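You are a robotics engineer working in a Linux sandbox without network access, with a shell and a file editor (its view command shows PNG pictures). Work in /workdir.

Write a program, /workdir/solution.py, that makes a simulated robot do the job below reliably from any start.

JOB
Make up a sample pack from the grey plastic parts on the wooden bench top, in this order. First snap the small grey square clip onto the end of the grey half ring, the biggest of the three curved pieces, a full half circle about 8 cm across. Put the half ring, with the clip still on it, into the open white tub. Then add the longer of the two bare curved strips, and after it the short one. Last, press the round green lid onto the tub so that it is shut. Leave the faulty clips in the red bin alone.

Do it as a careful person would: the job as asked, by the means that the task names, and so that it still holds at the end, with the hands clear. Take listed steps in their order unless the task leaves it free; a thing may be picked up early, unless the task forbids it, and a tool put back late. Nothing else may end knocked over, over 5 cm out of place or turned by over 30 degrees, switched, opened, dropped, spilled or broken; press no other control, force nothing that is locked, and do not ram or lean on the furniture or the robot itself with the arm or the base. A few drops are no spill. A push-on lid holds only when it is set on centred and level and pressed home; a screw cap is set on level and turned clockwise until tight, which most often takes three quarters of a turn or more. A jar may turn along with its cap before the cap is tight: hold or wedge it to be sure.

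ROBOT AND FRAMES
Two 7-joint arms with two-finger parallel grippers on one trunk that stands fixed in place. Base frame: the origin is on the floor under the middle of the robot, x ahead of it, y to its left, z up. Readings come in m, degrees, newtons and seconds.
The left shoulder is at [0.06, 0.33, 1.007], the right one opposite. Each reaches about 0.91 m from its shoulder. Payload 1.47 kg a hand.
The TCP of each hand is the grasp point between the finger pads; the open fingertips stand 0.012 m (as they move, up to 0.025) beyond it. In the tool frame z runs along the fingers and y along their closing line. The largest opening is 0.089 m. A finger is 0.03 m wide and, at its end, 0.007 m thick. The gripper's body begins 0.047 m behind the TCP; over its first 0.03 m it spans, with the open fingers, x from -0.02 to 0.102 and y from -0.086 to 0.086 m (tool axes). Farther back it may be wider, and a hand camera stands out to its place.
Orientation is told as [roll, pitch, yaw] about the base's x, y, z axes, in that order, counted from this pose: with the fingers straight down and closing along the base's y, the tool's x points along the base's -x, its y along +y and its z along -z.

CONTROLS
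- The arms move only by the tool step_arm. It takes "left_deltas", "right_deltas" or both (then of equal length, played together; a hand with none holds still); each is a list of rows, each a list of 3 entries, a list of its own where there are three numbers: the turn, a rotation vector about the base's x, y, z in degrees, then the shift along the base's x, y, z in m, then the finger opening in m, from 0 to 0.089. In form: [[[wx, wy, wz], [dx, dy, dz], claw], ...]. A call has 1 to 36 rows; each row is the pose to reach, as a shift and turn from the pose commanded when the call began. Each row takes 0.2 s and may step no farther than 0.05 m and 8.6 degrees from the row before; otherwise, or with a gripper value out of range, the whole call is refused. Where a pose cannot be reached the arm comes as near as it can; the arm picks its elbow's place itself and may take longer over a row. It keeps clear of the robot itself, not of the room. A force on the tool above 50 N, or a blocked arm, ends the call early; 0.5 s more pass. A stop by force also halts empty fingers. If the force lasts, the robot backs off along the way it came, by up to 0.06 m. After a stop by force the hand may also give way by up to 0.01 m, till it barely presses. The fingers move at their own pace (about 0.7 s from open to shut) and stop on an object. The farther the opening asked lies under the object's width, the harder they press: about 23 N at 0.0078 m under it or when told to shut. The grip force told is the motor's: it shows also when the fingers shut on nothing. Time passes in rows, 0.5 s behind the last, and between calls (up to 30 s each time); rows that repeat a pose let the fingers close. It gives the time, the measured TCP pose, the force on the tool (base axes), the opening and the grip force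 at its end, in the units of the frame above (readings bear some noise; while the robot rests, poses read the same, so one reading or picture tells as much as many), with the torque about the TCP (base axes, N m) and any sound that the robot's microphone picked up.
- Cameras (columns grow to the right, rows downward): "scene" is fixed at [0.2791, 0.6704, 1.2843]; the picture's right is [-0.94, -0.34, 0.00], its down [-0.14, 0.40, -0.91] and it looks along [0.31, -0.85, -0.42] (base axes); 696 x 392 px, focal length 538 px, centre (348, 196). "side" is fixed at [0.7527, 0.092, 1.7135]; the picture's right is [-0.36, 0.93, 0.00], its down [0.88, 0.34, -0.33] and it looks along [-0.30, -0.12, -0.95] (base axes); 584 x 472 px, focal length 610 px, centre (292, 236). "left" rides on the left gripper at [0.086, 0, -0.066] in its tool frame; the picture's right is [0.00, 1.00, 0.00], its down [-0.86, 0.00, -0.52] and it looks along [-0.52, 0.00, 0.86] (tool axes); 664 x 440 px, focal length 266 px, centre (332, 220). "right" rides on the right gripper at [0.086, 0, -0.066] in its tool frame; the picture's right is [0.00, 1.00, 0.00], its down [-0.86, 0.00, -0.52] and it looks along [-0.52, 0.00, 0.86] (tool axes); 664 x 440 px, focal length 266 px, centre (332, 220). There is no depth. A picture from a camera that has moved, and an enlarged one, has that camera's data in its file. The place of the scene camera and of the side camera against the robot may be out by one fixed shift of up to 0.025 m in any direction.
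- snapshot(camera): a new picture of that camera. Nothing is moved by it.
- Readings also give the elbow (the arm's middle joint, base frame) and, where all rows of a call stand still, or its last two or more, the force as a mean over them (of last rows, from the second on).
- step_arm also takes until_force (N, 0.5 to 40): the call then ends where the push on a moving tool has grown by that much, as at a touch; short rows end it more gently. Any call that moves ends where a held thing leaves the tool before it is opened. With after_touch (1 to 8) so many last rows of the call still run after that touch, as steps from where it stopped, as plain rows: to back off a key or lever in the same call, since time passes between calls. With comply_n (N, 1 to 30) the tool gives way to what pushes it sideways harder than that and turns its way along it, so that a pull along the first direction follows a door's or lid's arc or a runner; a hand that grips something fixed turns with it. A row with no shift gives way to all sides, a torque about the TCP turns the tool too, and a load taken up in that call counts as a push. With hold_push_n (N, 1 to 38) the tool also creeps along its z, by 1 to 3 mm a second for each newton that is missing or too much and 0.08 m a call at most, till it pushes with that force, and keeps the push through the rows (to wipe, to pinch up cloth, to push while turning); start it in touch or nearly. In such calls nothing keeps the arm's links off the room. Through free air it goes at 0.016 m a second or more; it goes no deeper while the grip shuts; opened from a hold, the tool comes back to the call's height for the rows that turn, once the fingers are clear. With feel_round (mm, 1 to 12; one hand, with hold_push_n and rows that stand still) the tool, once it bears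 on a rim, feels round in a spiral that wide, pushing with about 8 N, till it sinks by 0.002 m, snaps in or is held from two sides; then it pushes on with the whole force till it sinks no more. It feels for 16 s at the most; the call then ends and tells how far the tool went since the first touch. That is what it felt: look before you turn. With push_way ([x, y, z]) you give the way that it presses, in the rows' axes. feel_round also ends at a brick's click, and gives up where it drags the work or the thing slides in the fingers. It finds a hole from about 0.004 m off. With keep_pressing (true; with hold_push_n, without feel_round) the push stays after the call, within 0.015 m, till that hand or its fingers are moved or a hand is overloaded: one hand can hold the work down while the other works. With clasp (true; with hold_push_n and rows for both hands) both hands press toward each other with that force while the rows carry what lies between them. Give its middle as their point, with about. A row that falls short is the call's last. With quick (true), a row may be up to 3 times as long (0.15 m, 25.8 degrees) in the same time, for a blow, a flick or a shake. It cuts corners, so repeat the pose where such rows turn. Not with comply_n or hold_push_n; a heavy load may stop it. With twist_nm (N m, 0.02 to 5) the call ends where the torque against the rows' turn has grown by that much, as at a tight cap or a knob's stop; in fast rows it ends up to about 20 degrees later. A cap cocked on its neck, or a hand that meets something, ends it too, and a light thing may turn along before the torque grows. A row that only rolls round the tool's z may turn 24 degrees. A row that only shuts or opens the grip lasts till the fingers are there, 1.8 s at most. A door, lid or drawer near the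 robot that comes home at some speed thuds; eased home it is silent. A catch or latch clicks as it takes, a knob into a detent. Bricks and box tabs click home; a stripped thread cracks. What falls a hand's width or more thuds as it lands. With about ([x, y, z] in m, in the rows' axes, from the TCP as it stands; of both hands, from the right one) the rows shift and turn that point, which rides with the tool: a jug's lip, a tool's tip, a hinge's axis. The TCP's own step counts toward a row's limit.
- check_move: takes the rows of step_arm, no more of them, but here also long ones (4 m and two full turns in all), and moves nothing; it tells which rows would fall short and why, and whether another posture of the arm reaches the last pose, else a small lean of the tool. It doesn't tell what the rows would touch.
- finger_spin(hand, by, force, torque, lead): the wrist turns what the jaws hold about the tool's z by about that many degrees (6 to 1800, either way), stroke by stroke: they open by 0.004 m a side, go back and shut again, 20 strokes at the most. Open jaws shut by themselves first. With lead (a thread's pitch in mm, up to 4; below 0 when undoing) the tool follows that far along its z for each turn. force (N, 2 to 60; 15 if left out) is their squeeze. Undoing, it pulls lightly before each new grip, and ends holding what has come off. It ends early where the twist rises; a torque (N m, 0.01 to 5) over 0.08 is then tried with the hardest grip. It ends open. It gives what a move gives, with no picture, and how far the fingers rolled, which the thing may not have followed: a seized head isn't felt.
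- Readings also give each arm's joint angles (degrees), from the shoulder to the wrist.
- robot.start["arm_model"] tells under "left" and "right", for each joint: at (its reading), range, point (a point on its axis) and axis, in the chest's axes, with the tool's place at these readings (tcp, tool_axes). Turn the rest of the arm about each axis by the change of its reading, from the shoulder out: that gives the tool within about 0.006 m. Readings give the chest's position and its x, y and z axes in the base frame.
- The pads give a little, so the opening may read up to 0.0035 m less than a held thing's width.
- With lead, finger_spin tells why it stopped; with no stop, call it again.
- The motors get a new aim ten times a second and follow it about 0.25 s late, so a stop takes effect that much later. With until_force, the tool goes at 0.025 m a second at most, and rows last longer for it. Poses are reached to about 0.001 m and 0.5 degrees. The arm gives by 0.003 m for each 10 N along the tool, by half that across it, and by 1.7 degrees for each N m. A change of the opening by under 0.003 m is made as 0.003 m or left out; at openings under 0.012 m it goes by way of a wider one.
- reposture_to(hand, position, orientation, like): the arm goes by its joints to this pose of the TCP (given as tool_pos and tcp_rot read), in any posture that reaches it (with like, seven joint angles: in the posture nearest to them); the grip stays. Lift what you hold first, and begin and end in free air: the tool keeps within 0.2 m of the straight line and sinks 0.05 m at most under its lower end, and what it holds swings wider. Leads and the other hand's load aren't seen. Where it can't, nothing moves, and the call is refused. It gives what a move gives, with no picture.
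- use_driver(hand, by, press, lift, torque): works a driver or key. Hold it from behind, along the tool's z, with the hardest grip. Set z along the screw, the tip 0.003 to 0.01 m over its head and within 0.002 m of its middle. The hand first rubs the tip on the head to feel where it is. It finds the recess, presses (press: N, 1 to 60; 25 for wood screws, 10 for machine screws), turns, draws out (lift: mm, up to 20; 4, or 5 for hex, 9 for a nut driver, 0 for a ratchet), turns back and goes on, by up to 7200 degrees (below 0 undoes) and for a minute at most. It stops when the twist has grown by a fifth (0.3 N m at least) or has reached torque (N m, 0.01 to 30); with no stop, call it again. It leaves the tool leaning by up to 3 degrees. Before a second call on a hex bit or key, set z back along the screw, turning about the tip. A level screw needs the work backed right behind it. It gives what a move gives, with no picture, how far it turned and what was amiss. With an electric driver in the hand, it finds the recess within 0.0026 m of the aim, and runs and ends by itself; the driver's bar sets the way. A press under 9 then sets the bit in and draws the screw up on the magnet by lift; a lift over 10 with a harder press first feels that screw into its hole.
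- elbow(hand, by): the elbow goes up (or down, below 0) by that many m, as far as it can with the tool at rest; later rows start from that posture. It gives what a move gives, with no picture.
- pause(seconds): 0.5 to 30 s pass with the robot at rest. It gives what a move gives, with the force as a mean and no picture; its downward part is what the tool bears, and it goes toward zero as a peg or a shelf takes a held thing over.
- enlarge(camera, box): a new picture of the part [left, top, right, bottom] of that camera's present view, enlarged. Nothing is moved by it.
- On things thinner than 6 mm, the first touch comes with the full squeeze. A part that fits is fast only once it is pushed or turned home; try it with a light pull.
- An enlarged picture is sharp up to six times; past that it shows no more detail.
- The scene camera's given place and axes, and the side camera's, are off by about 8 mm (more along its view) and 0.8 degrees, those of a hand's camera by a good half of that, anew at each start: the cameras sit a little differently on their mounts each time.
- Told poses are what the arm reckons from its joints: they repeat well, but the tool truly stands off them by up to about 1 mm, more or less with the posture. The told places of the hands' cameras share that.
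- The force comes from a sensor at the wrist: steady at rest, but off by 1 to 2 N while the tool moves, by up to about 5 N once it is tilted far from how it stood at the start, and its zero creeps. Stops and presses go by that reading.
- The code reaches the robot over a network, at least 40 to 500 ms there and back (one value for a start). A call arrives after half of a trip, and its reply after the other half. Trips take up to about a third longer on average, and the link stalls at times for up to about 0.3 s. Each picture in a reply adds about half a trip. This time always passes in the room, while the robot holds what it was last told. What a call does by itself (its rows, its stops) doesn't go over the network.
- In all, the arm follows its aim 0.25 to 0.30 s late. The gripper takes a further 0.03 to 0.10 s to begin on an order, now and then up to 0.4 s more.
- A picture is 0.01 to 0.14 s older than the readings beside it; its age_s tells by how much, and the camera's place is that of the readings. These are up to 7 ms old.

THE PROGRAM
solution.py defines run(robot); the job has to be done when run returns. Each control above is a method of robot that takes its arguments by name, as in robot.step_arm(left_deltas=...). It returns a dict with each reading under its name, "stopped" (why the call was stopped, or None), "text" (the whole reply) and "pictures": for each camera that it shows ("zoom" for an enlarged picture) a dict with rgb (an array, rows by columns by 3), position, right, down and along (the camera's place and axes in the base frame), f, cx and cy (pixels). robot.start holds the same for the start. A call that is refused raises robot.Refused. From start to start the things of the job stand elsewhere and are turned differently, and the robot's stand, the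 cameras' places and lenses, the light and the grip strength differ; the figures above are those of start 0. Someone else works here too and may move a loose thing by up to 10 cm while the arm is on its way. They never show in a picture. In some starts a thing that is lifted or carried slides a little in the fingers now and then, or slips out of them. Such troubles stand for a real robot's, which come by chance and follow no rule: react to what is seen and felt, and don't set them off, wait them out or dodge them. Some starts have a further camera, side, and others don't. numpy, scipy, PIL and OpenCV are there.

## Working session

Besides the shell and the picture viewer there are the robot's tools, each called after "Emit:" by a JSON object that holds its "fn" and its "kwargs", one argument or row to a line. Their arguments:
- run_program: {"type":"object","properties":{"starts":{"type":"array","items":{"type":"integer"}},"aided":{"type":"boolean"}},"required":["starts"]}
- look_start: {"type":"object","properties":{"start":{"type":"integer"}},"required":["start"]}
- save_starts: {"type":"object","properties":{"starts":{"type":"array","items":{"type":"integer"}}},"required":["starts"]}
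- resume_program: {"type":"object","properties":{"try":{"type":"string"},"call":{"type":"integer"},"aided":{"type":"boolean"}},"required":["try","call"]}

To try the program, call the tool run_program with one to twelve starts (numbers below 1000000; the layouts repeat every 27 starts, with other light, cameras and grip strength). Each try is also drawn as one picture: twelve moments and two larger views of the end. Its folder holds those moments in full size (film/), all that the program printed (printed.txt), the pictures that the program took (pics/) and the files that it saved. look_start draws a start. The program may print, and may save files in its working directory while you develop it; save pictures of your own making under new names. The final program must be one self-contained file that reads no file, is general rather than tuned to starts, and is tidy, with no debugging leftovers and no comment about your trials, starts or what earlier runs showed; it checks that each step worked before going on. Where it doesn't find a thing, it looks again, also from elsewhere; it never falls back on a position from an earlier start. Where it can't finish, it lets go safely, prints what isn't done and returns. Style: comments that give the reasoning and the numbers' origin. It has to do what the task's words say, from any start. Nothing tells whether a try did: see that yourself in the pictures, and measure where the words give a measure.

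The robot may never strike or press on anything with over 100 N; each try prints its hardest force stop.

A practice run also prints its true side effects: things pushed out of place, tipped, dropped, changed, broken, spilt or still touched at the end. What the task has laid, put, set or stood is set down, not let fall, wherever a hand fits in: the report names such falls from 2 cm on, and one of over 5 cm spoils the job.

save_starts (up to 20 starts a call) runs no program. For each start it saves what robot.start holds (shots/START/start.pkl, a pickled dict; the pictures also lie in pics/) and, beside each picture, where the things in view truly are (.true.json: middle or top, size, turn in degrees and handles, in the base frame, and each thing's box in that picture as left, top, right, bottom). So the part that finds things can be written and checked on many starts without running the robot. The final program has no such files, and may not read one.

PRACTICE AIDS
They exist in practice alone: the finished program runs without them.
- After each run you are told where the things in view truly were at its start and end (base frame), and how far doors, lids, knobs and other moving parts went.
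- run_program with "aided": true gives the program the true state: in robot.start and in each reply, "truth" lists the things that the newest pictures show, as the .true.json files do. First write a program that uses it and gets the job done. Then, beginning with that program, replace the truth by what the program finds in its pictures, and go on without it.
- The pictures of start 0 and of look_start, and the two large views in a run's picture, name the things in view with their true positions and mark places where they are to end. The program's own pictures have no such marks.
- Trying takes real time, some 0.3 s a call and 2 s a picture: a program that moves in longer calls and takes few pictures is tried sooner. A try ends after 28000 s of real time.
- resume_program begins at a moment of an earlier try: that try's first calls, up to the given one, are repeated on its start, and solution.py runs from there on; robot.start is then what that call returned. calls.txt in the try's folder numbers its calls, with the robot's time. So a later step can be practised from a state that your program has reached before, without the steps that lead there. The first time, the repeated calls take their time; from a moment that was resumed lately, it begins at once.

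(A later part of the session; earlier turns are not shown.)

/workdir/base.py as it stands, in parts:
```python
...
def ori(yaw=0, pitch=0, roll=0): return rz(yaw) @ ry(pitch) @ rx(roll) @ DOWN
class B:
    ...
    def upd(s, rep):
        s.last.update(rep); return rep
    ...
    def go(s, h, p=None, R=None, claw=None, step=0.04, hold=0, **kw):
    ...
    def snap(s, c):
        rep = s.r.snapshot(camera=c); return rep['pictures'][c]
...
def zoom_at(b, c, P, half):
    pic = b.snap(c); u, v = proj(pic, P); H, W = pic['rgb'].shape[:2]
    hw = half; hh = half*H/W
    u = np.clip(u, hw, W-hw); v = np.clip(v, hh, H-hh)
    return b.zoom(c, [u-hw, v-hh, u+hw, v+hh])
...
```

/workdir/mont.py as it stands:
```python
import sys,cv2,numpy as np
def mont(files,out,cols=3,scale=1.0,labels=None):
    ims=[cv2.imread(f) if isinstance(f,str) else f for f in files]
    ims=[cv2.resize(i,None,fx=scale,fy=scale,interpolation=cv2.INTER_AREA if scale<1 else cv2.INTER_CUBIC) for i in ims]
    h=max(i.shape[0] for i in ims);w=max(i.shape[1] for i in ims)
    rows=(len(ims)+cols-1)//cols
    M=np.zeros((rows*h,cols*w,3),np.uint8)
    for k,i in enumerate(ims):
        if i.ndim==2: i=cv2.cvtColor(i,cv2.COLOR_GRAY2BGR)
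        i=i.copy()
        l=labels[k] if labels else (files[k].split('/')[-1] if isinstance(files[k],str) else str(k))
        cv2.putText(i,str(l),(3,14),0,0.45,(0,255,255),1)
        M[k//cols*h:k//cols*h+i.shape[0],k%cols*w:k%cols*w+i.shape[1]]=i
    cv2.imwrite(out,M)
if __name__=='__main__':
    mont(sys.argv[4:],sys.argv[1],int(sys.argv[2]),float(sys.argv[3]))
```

View /workdir/v/a.png

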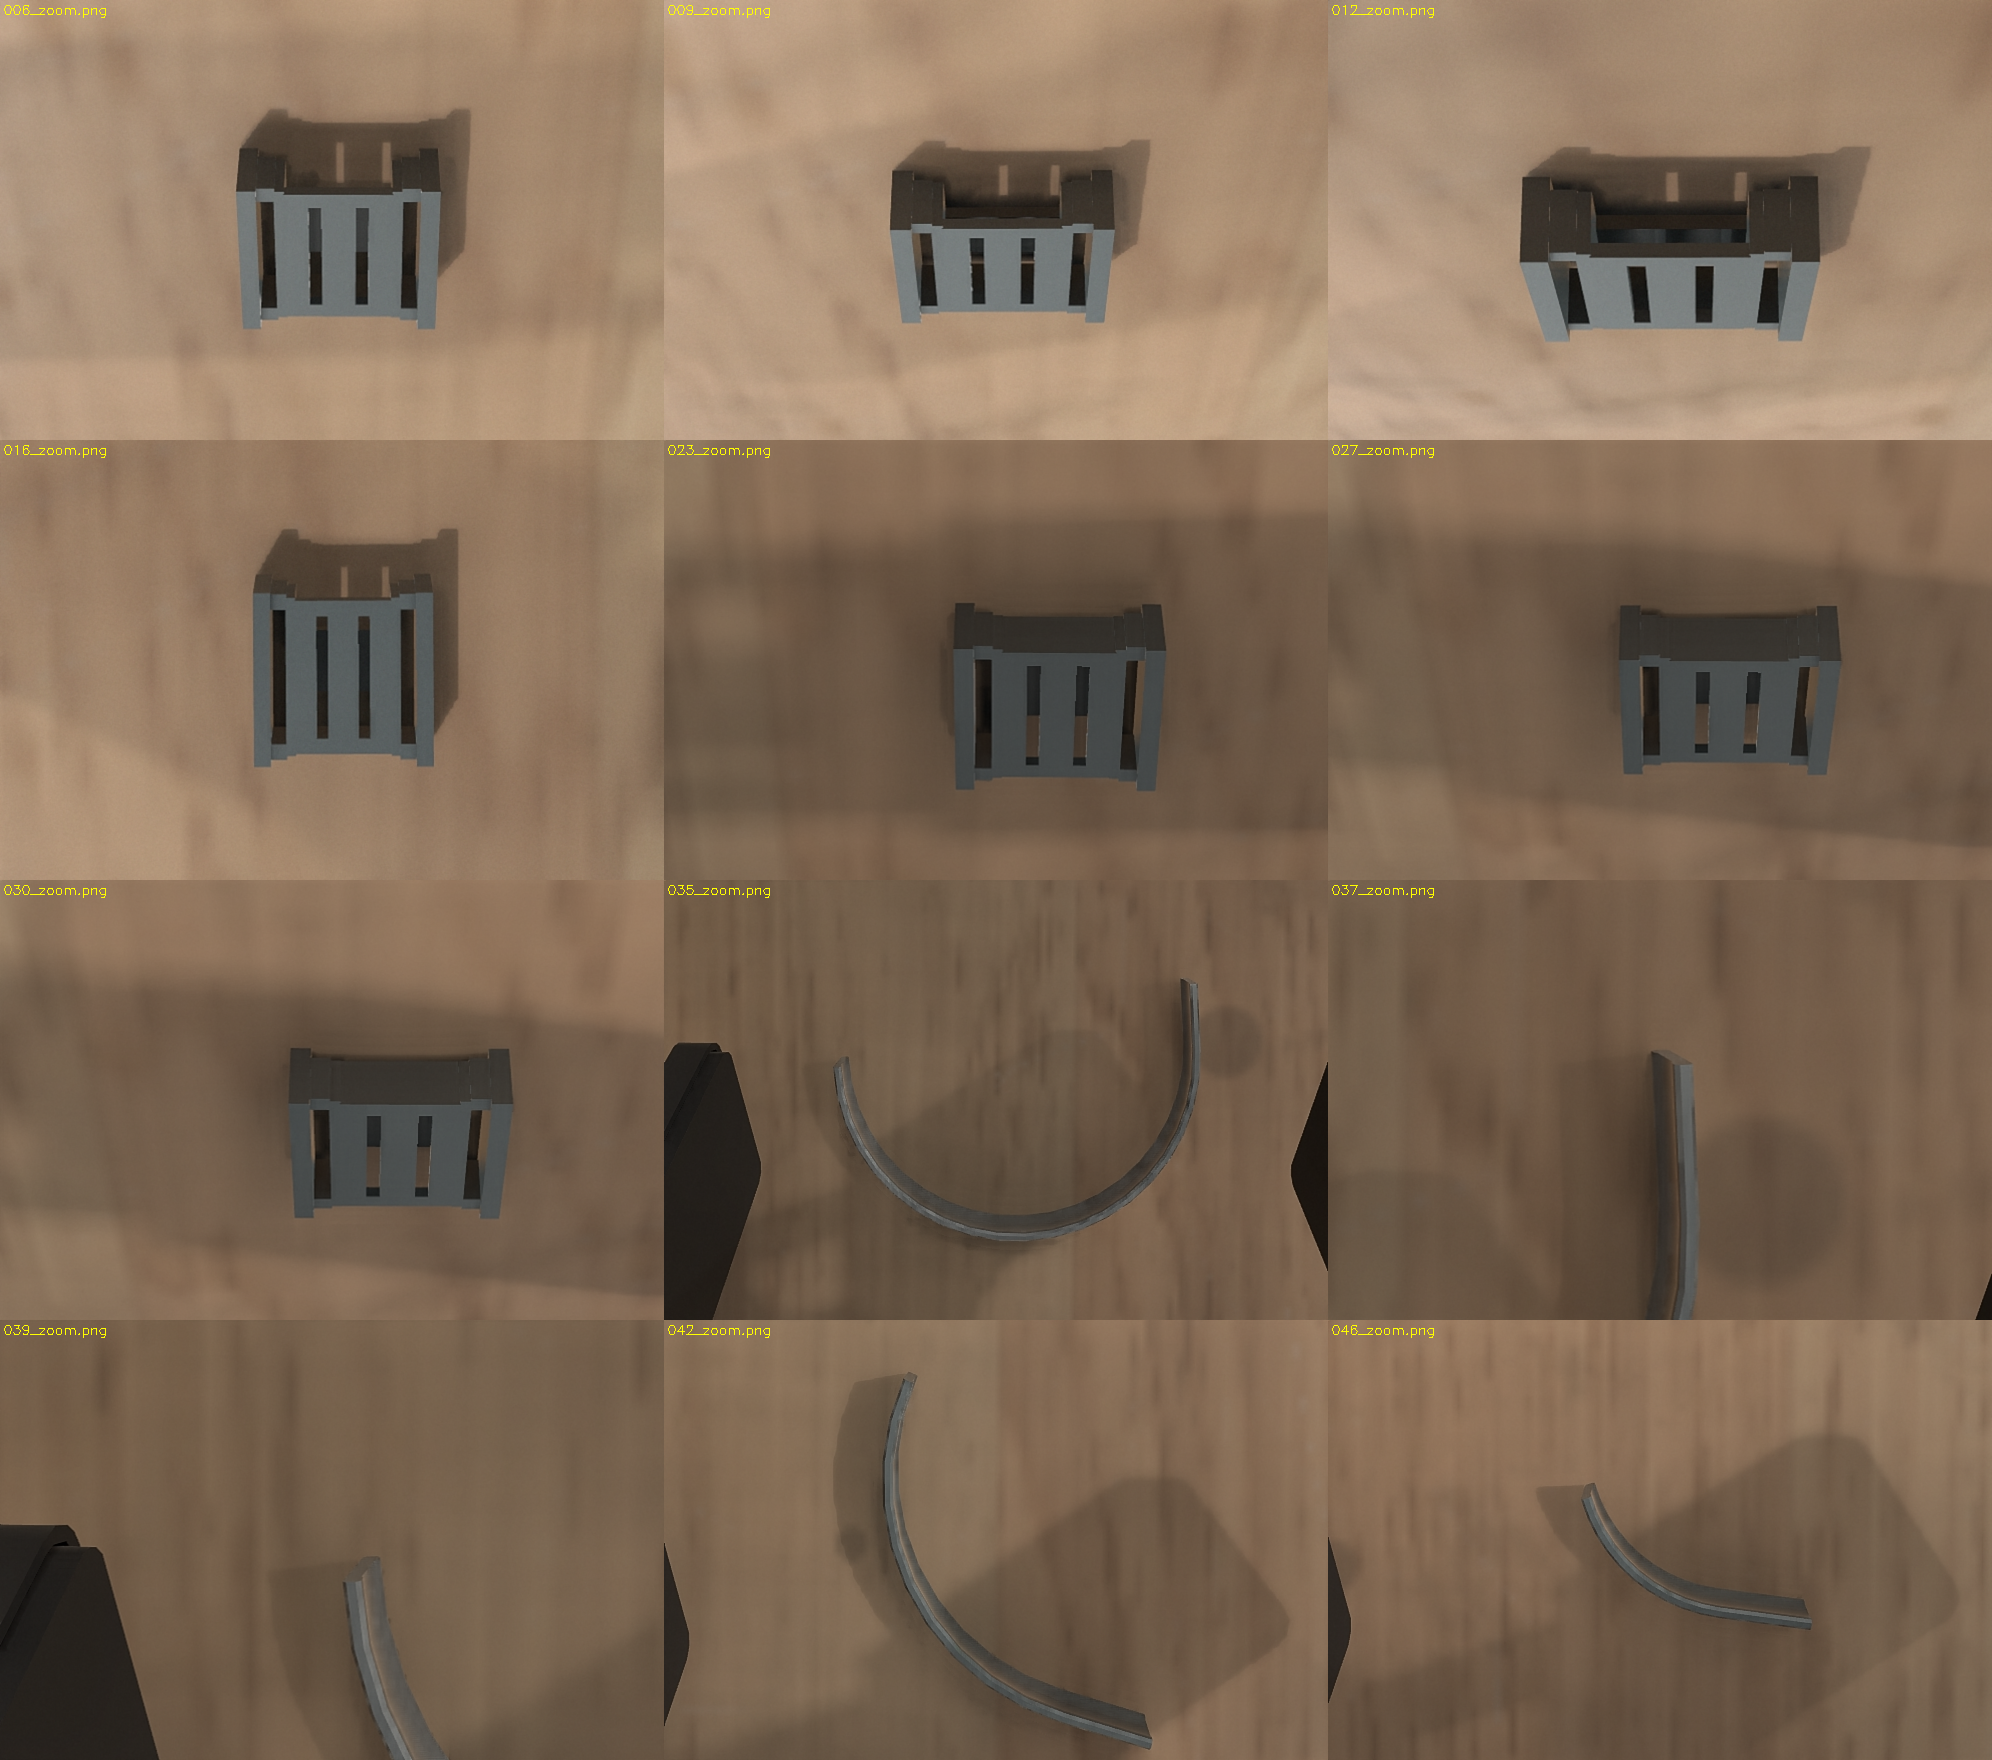

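```bash
cd /workdir; python3 -c "
import cv2,numpy as np
from mont import mont
def g(f,b):
    i=cv2.imread('runs/004_start1/pics/'+f)[b[1]:b[3],b[0]:b[2]]
    return (255*(i/255.)**0.6).astype(np.uint8)
mont([g('012_zoom.png',(170,140,520,360)),g('009_zoom.png',(170,140,520,360)),g('006_zoom.png',(170,120,520,340)),g('016_zoom.png',(170,120,520,340))],'v/a.png',2,2.7)
"; cat runs/004_start1/pics/012_zoom.json runs/004_start1/pics/016_zoom.json
```

```text
{"position": [0.6311, 0.0321, 0.8512], "right": [1.0, -0.0041, 0.0004], "down": [-0.0017, -0.321, 0.9471], "along": [-0.0038, -0.9471, -0.321], "f": 1604.4, "cx": 356.1, "cy": 265.2, "age_s": 0.113}{"position": [0.6302, 0.0046, 0.9517], "right": [1.0, -0.0033, 0.0025], "down": [-0.0033, -0.9999, 0.0169], "along": [0.0025, -0.0169, -0.9999], "f": 1604.4, "cx": 338.0, "cy": -385.8, "age_s": 0.124}
```

View /workdir/v/a.png

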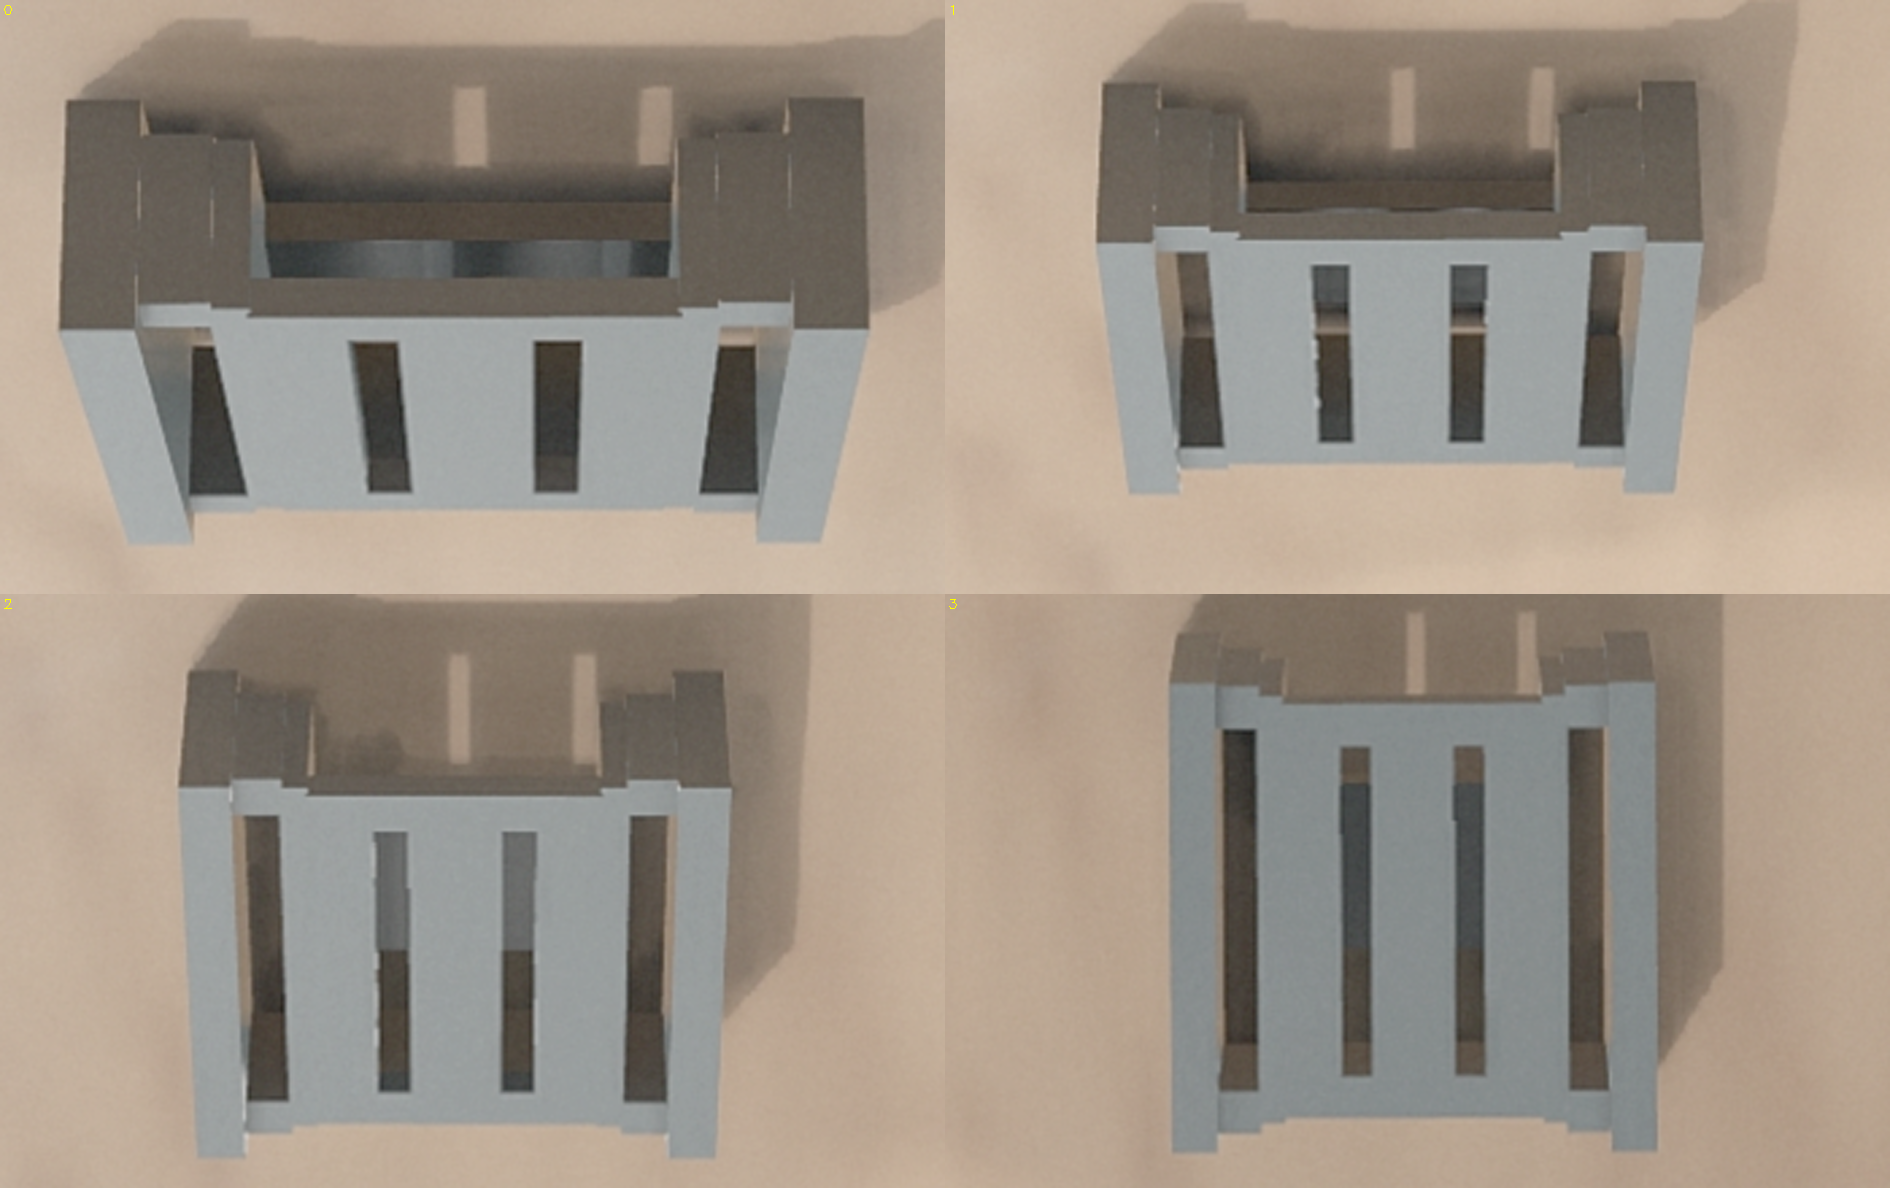

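```bash
cd /workdir; cat > kin.py <<'E'
import numpy as np
from scipy.spatial.transform import Rotation as Rot
def rodr(a, t):
    K = np.array([[0,-a[2],a[1]],[a[2],0,-a[0]],[-a[1],a[0],0]])
    return np.eye(3)+np.sin(t)*K+(1-np.cos(t))*K@K
class Kin:
    def __init__(s, start, h):
        m = start['arm_model'][h]; c=np.array(start['chest position'])
        s.at=np.array(m['at']); s.rng=np.array(m['range']); s.pt=np.array(m['point'])+c
        s.ax=np.array(m['axis']); s.ax/=np.linalg.norm(s.ax,axis=1)[:,None]
        s.tcp=np.array(m['tcp'])+c; s.R=Rot.from_matrix(np.array(m['tool_axes']).T).as_matrix()
    def fk(s,q):
        R=np.eye(3);t=np.zeros(3);P=[];A=[]
        for i in range(7):
            p=R@s.pt[i]+t;a=R@s.ax[i];P.append(p);A.append(a)
            Q=rodr(a,np.radians(q[i]-s.at[i])); R=Q@R; t=Q@(t-p)+p
        return R@s.tcp+t,R@s.R,np.array(P),np.array(A)
    def ik(s,p,R,q0,it=60):
        q=np.array(q0,float)
        for _ in range(it):
            x,Q,P,A=s.fk(q)
            e=np.r_[p-x,0.2*Rot.from_matrix(R@Q.T).as_rotvec()]
            if np.linalg.norm(e)<1e-4: return q,0
            J=np.r_[np.cross(A,x-P).T,0.2*A.T]
            dq=np.degrees(J.T@np.linalg.solve(J@J.T+1e-4*np.eye(6),e))
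            dq*=min(1,20/np.abs(dq).max())
            q=q+dq
            q[6]=(q[6]+180)%360-180
            q=np.clip(q,s.rng[:,0],s.rng[:,1])
        return q,np.linalg.norm(e)
E
cat > e1.py <<'E'
def run(robot):
    b = B(robot)
    # tub + cabinet views
    b.go('right', [0.6,-0.28,1.02], ori(0))
    b.snap('right'); zoom_at(b,'right',[0.842,-0.281,0.86],110)
    b.go('right', [0.6,-0.28,0.93], ori(0,-35))
    b.snap('right'); zoom_at(b,'right',[0.842,-0.281,0.86],110)
    b.go('right', [0.6,-0.18,1.0], ori(0,-45))
    b.snap('right')
    # fingertip
    for op in (0.0,0.014,0.03,0.06,0.089):
        b.go('right', [0.62,-0.12,0.86], ori(0), claw=op, hold=3)
        b.snap('right')
        b.go('right', [0.62,-0.12,0.825], ori(0), step=0.002, until_force=3)
        rep=b.upd(robot.pause(seconds=0.5)); print('TOUCH',op,rep['right_tool_pos'],rep['right_wrist_force'],rep['right_opening'])
    b.go('right', [0.62,-0.12,0.9], ori(0), claw=0.0, hold=3)
    b.go('right', [0.6,-0.12,0.93], ori(-90), claw=0.0, hold=3)
    b.go('left', [0.45,0.2,1.05], ori(0))
    b.go('right', [0.68,0.0,0.93], ori(0))
    b.go('left', [0.45,0.1,0.97], ori(0,-59), claw=0.089)
    b.go('left', [0.50,0.03,1.0], ori(0,-59), claw=0.089)
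    b.snap('left')
    for c in ('scene','side'): b.snap(c)
E
cat > e1.py <<'E'
def run(robot):
    b = B(robot)
    b.go('right', [0.6,-0.28,1.02], ori(0))
    zoom_at(b,'right',[0.842,-0.281,0.86],110)
    b.go('right', [0.6,-0.28,0.93], ori(0,-35))
    zoom_at(b,'right',[0.842,-0.281,0.86],110)
    b.go('right', [0.6,-0.18,1.0], ori(0,-45))
    b.snap('right')
    for op in (0.0,0.014,0.03,0.06,0.089):
        b.go('right', [0.62,-0.12,0.86], ori(0), claw=op, hold=3)
        b.snap('right')
        b.go('right', [0.62,-0.12,0.825], ori(0), step=0.002, until_force=3)
        rep=b.upd(robot.pause(seconds=0.5)); print('TOUCH',op,rep['right_tool_pos'],rep['right_wrist_force'],rep['right_opening'])
    b.go('right', [0.62,-0.12,0.9], ori(0), claw=0.0, hold=3)
    b.go('right', [0.6,-0.1,0.95], ori(-90), claw=0.0, hold=3)
    # left camera looks level along -y at the right hand
    b.go('left', [0.55,0.2,1.05], ori(45))
    rep=b.upd(robot.reposture_to(hand='left',position=[0.6,0.15,1.02],orientation=[0,-59,-90])); print(rep['text'])
    b.snap('left')
    b.go('right', None, None, claw=0.014, hold=3); b.snap('left')
    b.go('right', None, None, claw=0.089, hold=5); b.snap('left')
    b.go('right', None, ori(0), claw=0.0, hold=5); b.snap('left')
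E
cat base.py e1.py > solution.py
```

```text
(no output)
```

Emit:
{"fn": "run_program", "kwargs": {
  "starts": [1]
}}

```text
start 1: the program ran to its end; ended at 60 s after 39 calls; force stops 0; side effects: none; picture: runs/005_start1/film.png
truly, at the start (base frame, m): half ring middle [0.662, 0.145, 0.824], turned -103.0 degrees; packing tub middle [0.842, -0.281, 0.858], turned -58.0 degrees; long curved strip middle [0.647, 0.215, 0.824], turned -168.0 degrees; short curved strip middle [0.556, 0.021, 0.824], turned -154.0 degrees; tub lid middle [0.54, -0.22, 0.824], turned 180.0 degrees; rubber stamp middle [0.518, 0.34, 0.859], turned -85.0 degrees; gauge block middle [0.548, -0.37, 0.83], turned -90.0 degrees; grey clip middle [0.63, -0.047, 0.822], turned 180.0 degrees
truly, at the end (base frame, m): half ring middle [0.662, 0.145, 0.824], turned -103.0 degrees; packing tub middle [0.842, -0.281, 0.858], turned -58.0 degrees; long curved strip middle [0.647, 0.215, 0.824], turned -168.0 degrees; short curved strip middle [0.556, 0.021, 0.824], turned -154.0 degrees; grey clip middle [0.63, -0.047, 0.822], turned 180.0 degrees; tub lid middle [0.54, -0.22, 0.824], turned 180.0 degrees; rubber stamp middle [0.518, 0.34, 0.859], turned -85.0 degrees; blue sorting bin middle [0.848, -0.03, 0.857], turned -90.0 degrees; gauge block middle [0.548, -0.37, 0.83], turned -90.0 degrees; half-moulded clip middle [0.831, 0.221, 0.826], turned -80.0 degrees; yellow sorting bin middle [0.848, 0.1, 0.857], turned -90.0 degrees; red reject bin middle [0.848, 0.23, 0.857], turned -90.0 degrees; ink pad middle [0.548, 0.46, 0.828], turned -90.0 degrees; bottom left parts cabinet drawer middle [0.963, 0.075, 1.149], slid to 0.0 (shut 0.0, open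 0.125); bottom third parts cabinet drawer middle [0.963, -0.119, 1.149], slid to 0.0 (shut 0.0, open 0.125); desk lamp middle [0.829, 0.45, 1.048], turned -90.0 degrees
truly, parts that move: red peak marker slides from 0 (shut) to 25 (open) mm: 0 at the start, 0 to 0 on the way, 0 at the end; pull tester fork slides from 0 (shut) to 25 (open) mm: -0 at the start, -0 to -0 on the way, -0 at the end; right packing bench drawer slides from 0 (shut) to 365 (open) mm: 0 at the start, 0 to 0 on the way, 0 at the end; bottom right parts cabinet drawer slides from 0 (shut) to 125 (open) mm: 0 at the start, 0 to 0 on the way, 0 at the end; bottom third parts cabinet drawer slides from 0 (shut) to 125 (open) mm: 0 at the start, 0 to 0 on the way, 0 at the end; third right parts cabinet drawer slides from 0 (shut) to 125 (open) mm: 0 at the start, 0 to 0 on the way, 0 at the end; desk fan vanes turns from 0 (shut) to 180 (open) degrees: 0 at the start, 0 to 0 on the way, 0 at the end; desk fan speed dial turns from 0 (shut) to 120 (open) degrees: 0 at the start, 0 to 0 on the way, 0 at the end
 op 0.06 0.0 q [12.3, 32.6, 10.2, 93.6, -6.8, 54.7, -155.0] stopped in row 12 (right hand): the force on the tool changed by as much as was asked; the commanded pose now lies on the row's line, as far along as the tool got []
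TOUCH 0.06 [0.6205, -0.1197, 0.8423] [-0.2, -0.2, 0.5] 0.06
right go [ 0.62 -0.12  0.86] -> [0.6198, -0.1202, 0.8599] [-0.3, -0.3, 0.3] F [0.0, 0.1, -0.2] op 0.0888 0.2 q [12.1, 30.8, 10.5, 93.4, -6.9, 56.2, -155.4] None []
right go [ 0.62  -0.12   0.825] -> [0.6199, -0.1202, 0.8333] [0.0, 0.0, 0.1] F [-0.1, 0.2, 0.3] op 0.0888 0.5 q [11.8, 33.1, 10.5, 94.4, -7.2, 53.1, -155.1] stopped in row 16 (right hand): the force on the tool changed by as much as was asked; the commanded pose now lies on the row's line, as far along as the tool got []
TOUCH 0.089 [0.6199, -0.1201, 0.8334] [-0.3, 0.2, 0.1] 0.0888
right go [ 0.62 -0.12  0.9 ] -> [0.6201, -0.1199, 0.9002] [0.2, 0.1, -0.2] F [0.1, 0.2, 0.0] op 0.0 20.9 q [11.1, 28.4, 11.8, 90.3, -6.0, 62.0, -155.5] None []
right go [ 0.6  -0.1   0.95] -> [0.6003, -0.1004, 0.95] [0.2, 0.1, -90.1] F [-0.1, -0.3, 0.1] op 0.0 22.0 q [22.8, 23.2, 0.3, 89.2, -0.1, 67.3, -66.8] None []
left go [0.55 0.2  1.05] -> [0.5505, 0.2004, 1.0499] [0.0, -0.1, 45.0] F [-0.3, 0.2, 0.3] op 0.0888 0.0 q [30.7, 5.7, -16.9, 96.8, 1.6, 77.7, -121.4] None []
t: 50.6
left_tool_pos: [0.6007, 0.1502, 1.0202]
left_tcp_rot: [-0.2, -59.2, -89.7]
left_wrist_force: [-0.7, 0.3, 0.2]
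left_ft_torque: [0.0, -0.04, 0.09]
left_opening: 0.0888
left_grasp_force: 0.1
left_joint angles: [0.8, 16.8, -3.0, 102.0, 62.4, 77.7, 63.8]
left_elbow: [0.1949, 0.331, 1.272]
right_tool_pos: [0.6003, -0.1003, 0.9499]
right_tcp_rot: [0.2, 0.1, -90.1]
right_wrist_force: [-0.1, 0.0, 0.3]
right_ft_torque: [-0.01, 0.0, -0.01]
right_opening: 0.0
right_grasp_force: 22.1
right_joint angles: [22.8, 23.2, 0.3, 89.2, -0.1, 67.3, -66.8]
right_elbow: [0.211, -0.2661, 1.2561]
chest position: [0.0, -0.0, 1.0071]
chest axes: [[1.0, 0.0, 0.0], [0.0, 1.0, 0.0], [0.0, 0.0, 1.0]]
right go [ 0.6003 -0.1003  0.9499] -> [0.6003, -0.1003, 0.9499] [0.2, 0.1, -90.1] F [-0.1, 0.1, 0.3] op 0.0139 0.0 q [22.8, 23.2, 0.3, 89.2, -0.1, 67.3, -66.8] None []
right go [ 0.6003 -0.1003  0.9499] -> [0.6003, -0.1003, 0.9499] [0.2, 0.1, -90.1] F [-0.1, 0.1, 0.4] op 0.0888 0.1 q [22.8, 23.2, 0.3, 89.2, -0.1, 67.3, -66.8] None []
right go [ 0.6003 -0.1003  0.9499] -> [0.5996, -0.0998, 0.9497] [-0.2, -0.1, 0.1] F [0.3, 0.0, 0.4] op 0.0 20.4 q [13.9, 23.8, 11.5, 89.0, -5.2, 67.8, -153.7] None []
```

```bash
cd /workdir; grep TOUCH runs/005_start1/printed.txt; ls runs/005_start1/pics/*.png | tail -n +5 > /tmp/l; python3 mont.py v/a.png 3 1 $(cat /tmp/l | awk 'NR<=6 || NR==7 || NR>=10')
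```

```text
TOUCH 0.0 [0.6196, -0.1201, 0.8457] [-0.1, 0.4, 0.9] 0.0
TOUCH 0.014 [0.6203, -0.1198, 0.8464] [0.1, 0.1, 0.5] 0.0139
TOUCH 0.03 [0.6195, -0.1199, 0.8462] [-0.3, 0.1, 0.5] 0.03
TOUCH 0.06 [0.6205, -0.1197, 0.8423] [-0.2, -0.2, 0.5] 0.06
TOUCH 0.089 [0.6199, -0.1201, 0.8334] [-0.3, 0.2, 0.1] 0.0888
```

View /workdir/v/a.png

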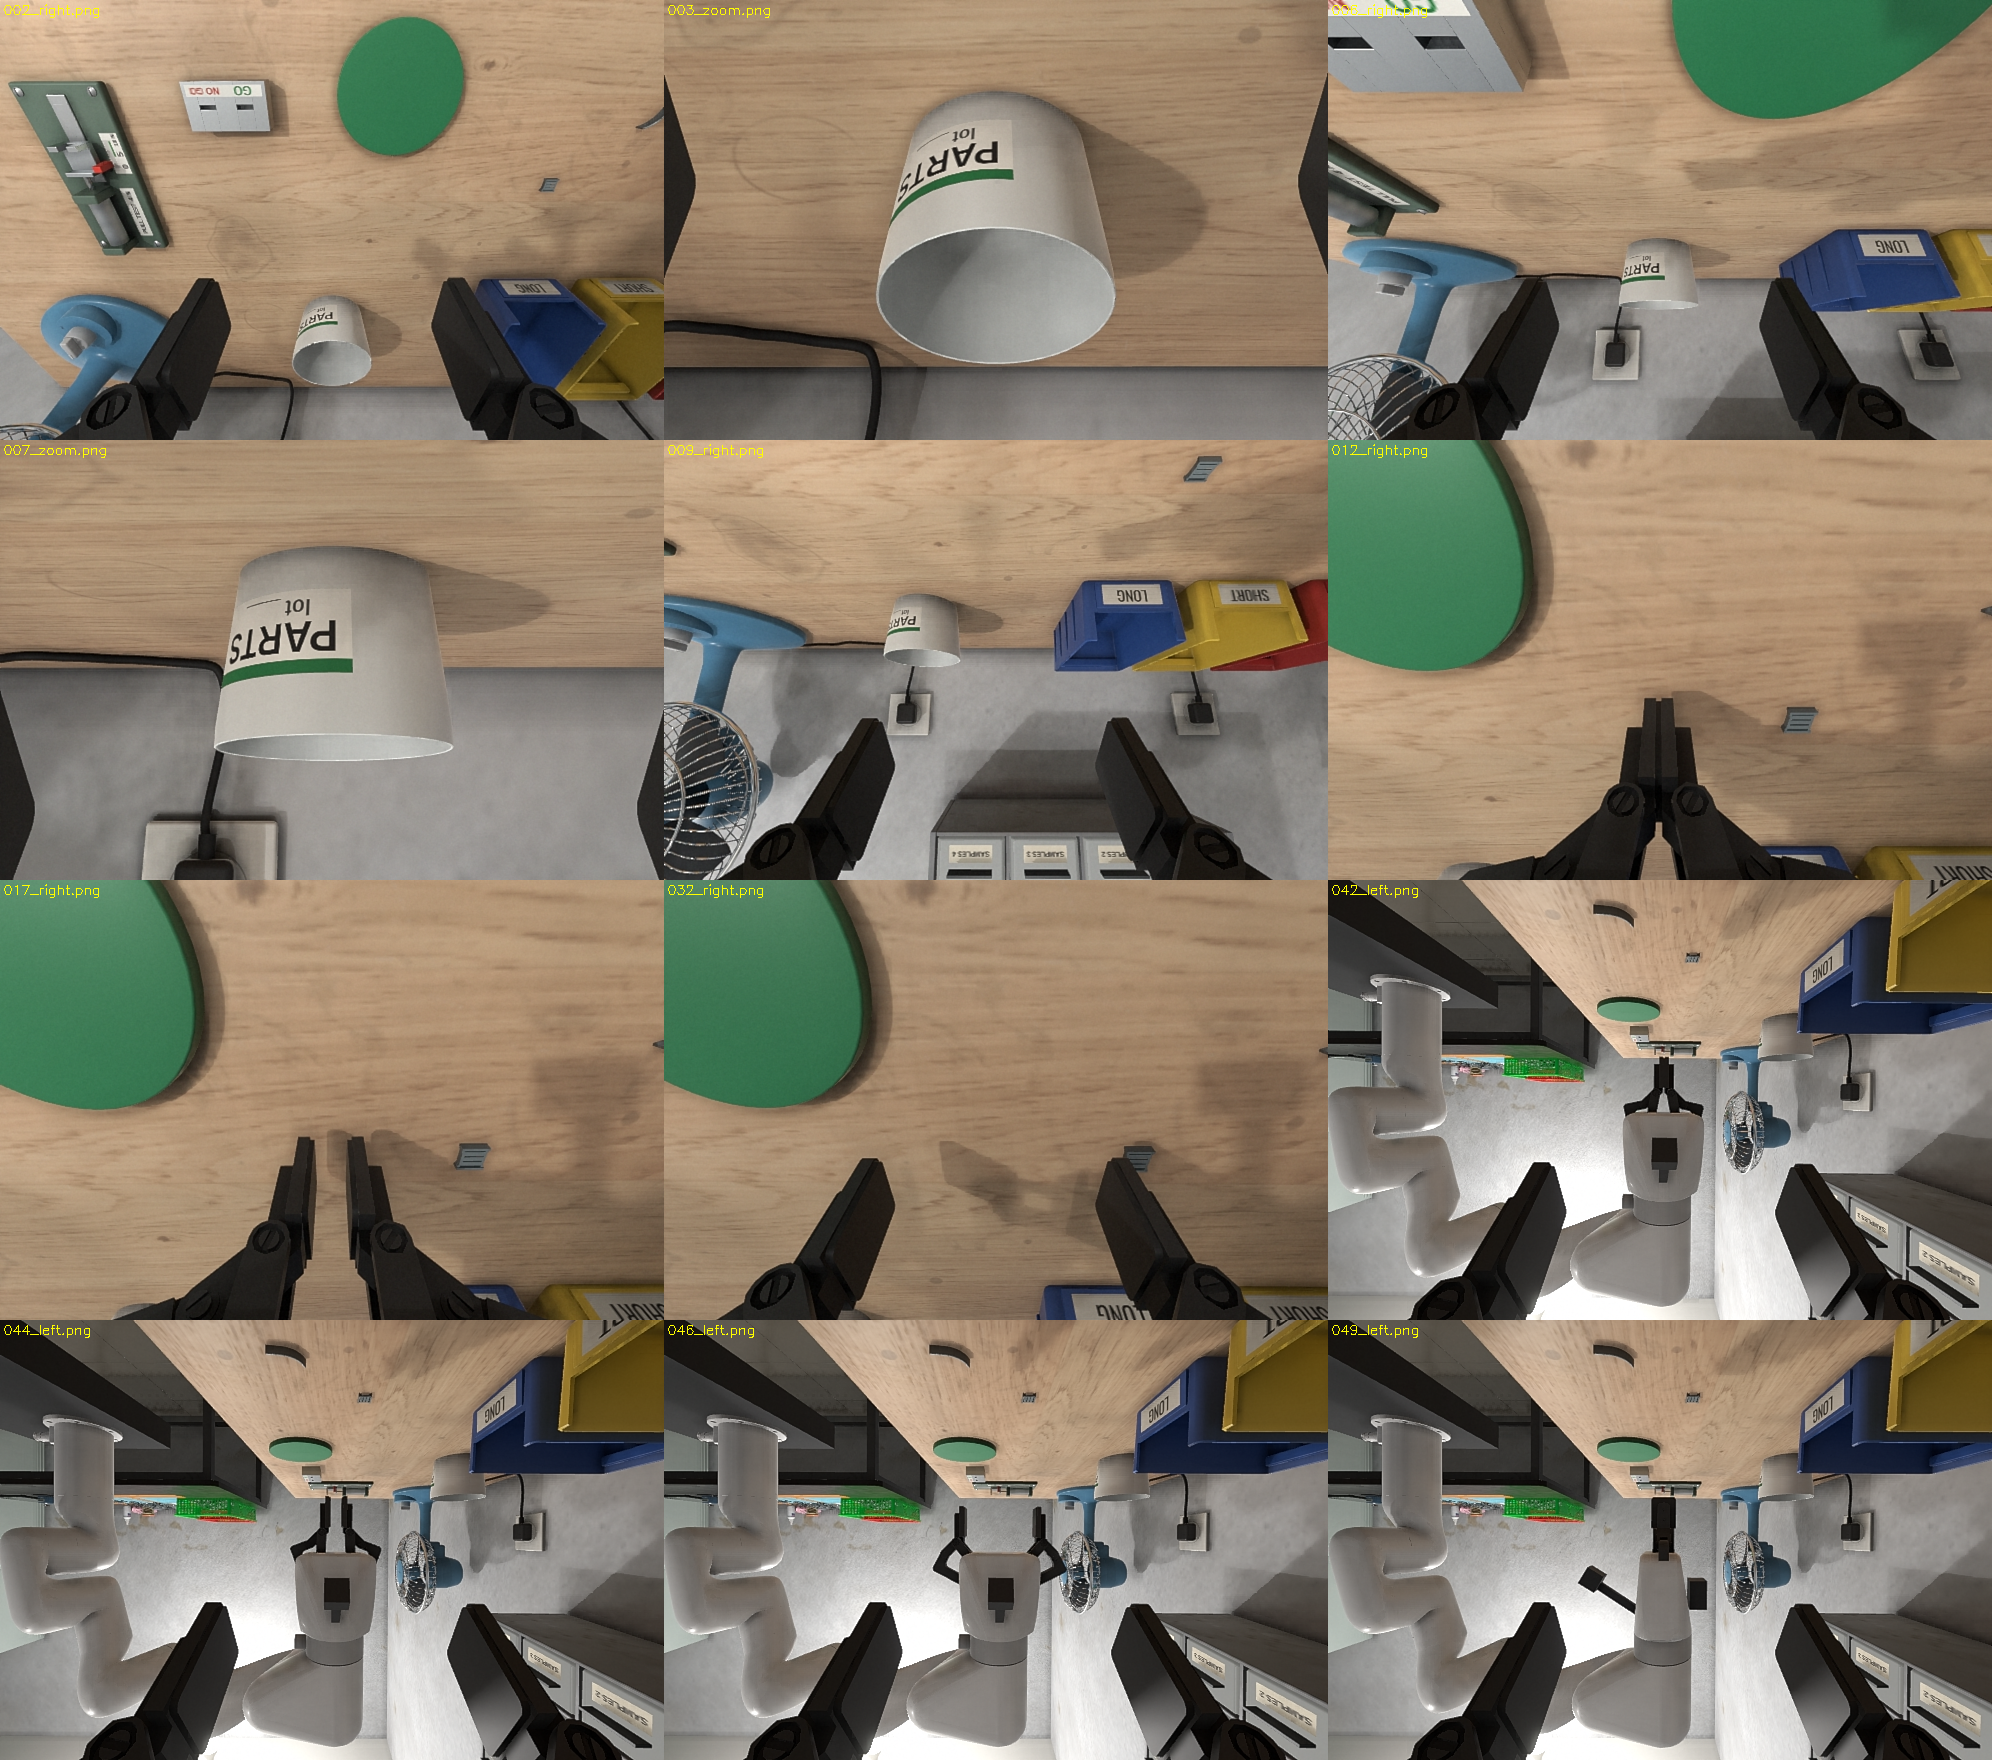

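```bash
cd /workdir; cat > dev.py <<'E'
import json,cv2,numpy as np
def load(f):
    f=f[:-4] if f.endswith('.png') else f
    p=json.load(open(f+'.json')); p={k:(np.array(v) if isinstance(v,list) else v) for k,v in p.items()}
    p['rgb']=cv2.imread(f+'.png')[:,:,::-1].copy(); return p
def proj(pic, P):
    d = np.asarray(P, float) - pic['position']; z = d @ pic['along']
    return np.stack([pic['cx'] + pic['f']*(d @ pic['right'])/z, pic['cy'] + pic['f']*(d @ pic['down'])/z], -1)
def rect(pic,o,ex,ey,w,h,s=4,grid=10,gam=0.6):
    # orthophoto in the plane o+a*ex+b*ey, a in w (mm), b in h (mm)
    a,b=np.meshgrid(np.arange(w[0],w[1],1/s),np.arange(h[0],h[1],1/s))
    P=np.array(o)+a[...,None]*np.array(ex)/1e3+b[...,None]*np.array(ey)/1e3
    uv=proj(pic,P).astype(np.float32)-0.5
    I=cv2.remap(pic['rgb'][:,:,::-1].copy(),uv[...,0],uv[...,1],cv2.INTER_CUBIC)
    I=(255*(I/255.)**gam).astype(np.uint8)
    if grid:
        J=I.copy()
        for x in range(int(np.ceil(w[0]/grid))*grid,w[1],grid):
            cv2.line(J,(int((x-w[0])*s),0),(int((x-w[0])*s),9999),(0,0,255) if x==0 else (0,255,0),1);cv2.putText(I,str(x),(int((x-w[0])*s),I.shape[0]-4),0,0.35,(0,0,255))
        for y in range(int(np.ceil(h[0]/grid))*grid,h[1],grid):
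            cv2.line(J,(0,int((y-h[0])*s)),(9999,int((y-h[0])*s)),(0,0,255) if y==0 else (0,255,0),1);cv2.putText(I,str(y),(0,int((y-h[0])*s)),0,0.35,(0,0,255))
        I=cv2.addWeighted(I,0.75,J,0.25,0)
    return I
E
python3 -c "
from dev import *
from mont import mont
d='runs/005_start1/pics/'
o=[0.6003,-0.1003,0.9499]
mont([rect(load(d+f),o,[1,0,0],[0,0,-1],(-110,110),(-180,40)) for f in ['042_left','049_left']]+[rect(load(d+'007_zoom'),[0.842,-0.281,0.82],[0,1,0],[0,0,-1],(-70,70),(-90,15),6),rect(load(d+'003_zoom'),[0.842,-0.281,0.895],[0,1,0],[1,0,0],(-70,70),(-70,70),6)],'v/a.png',2)
"
```

```text
(no output)
```

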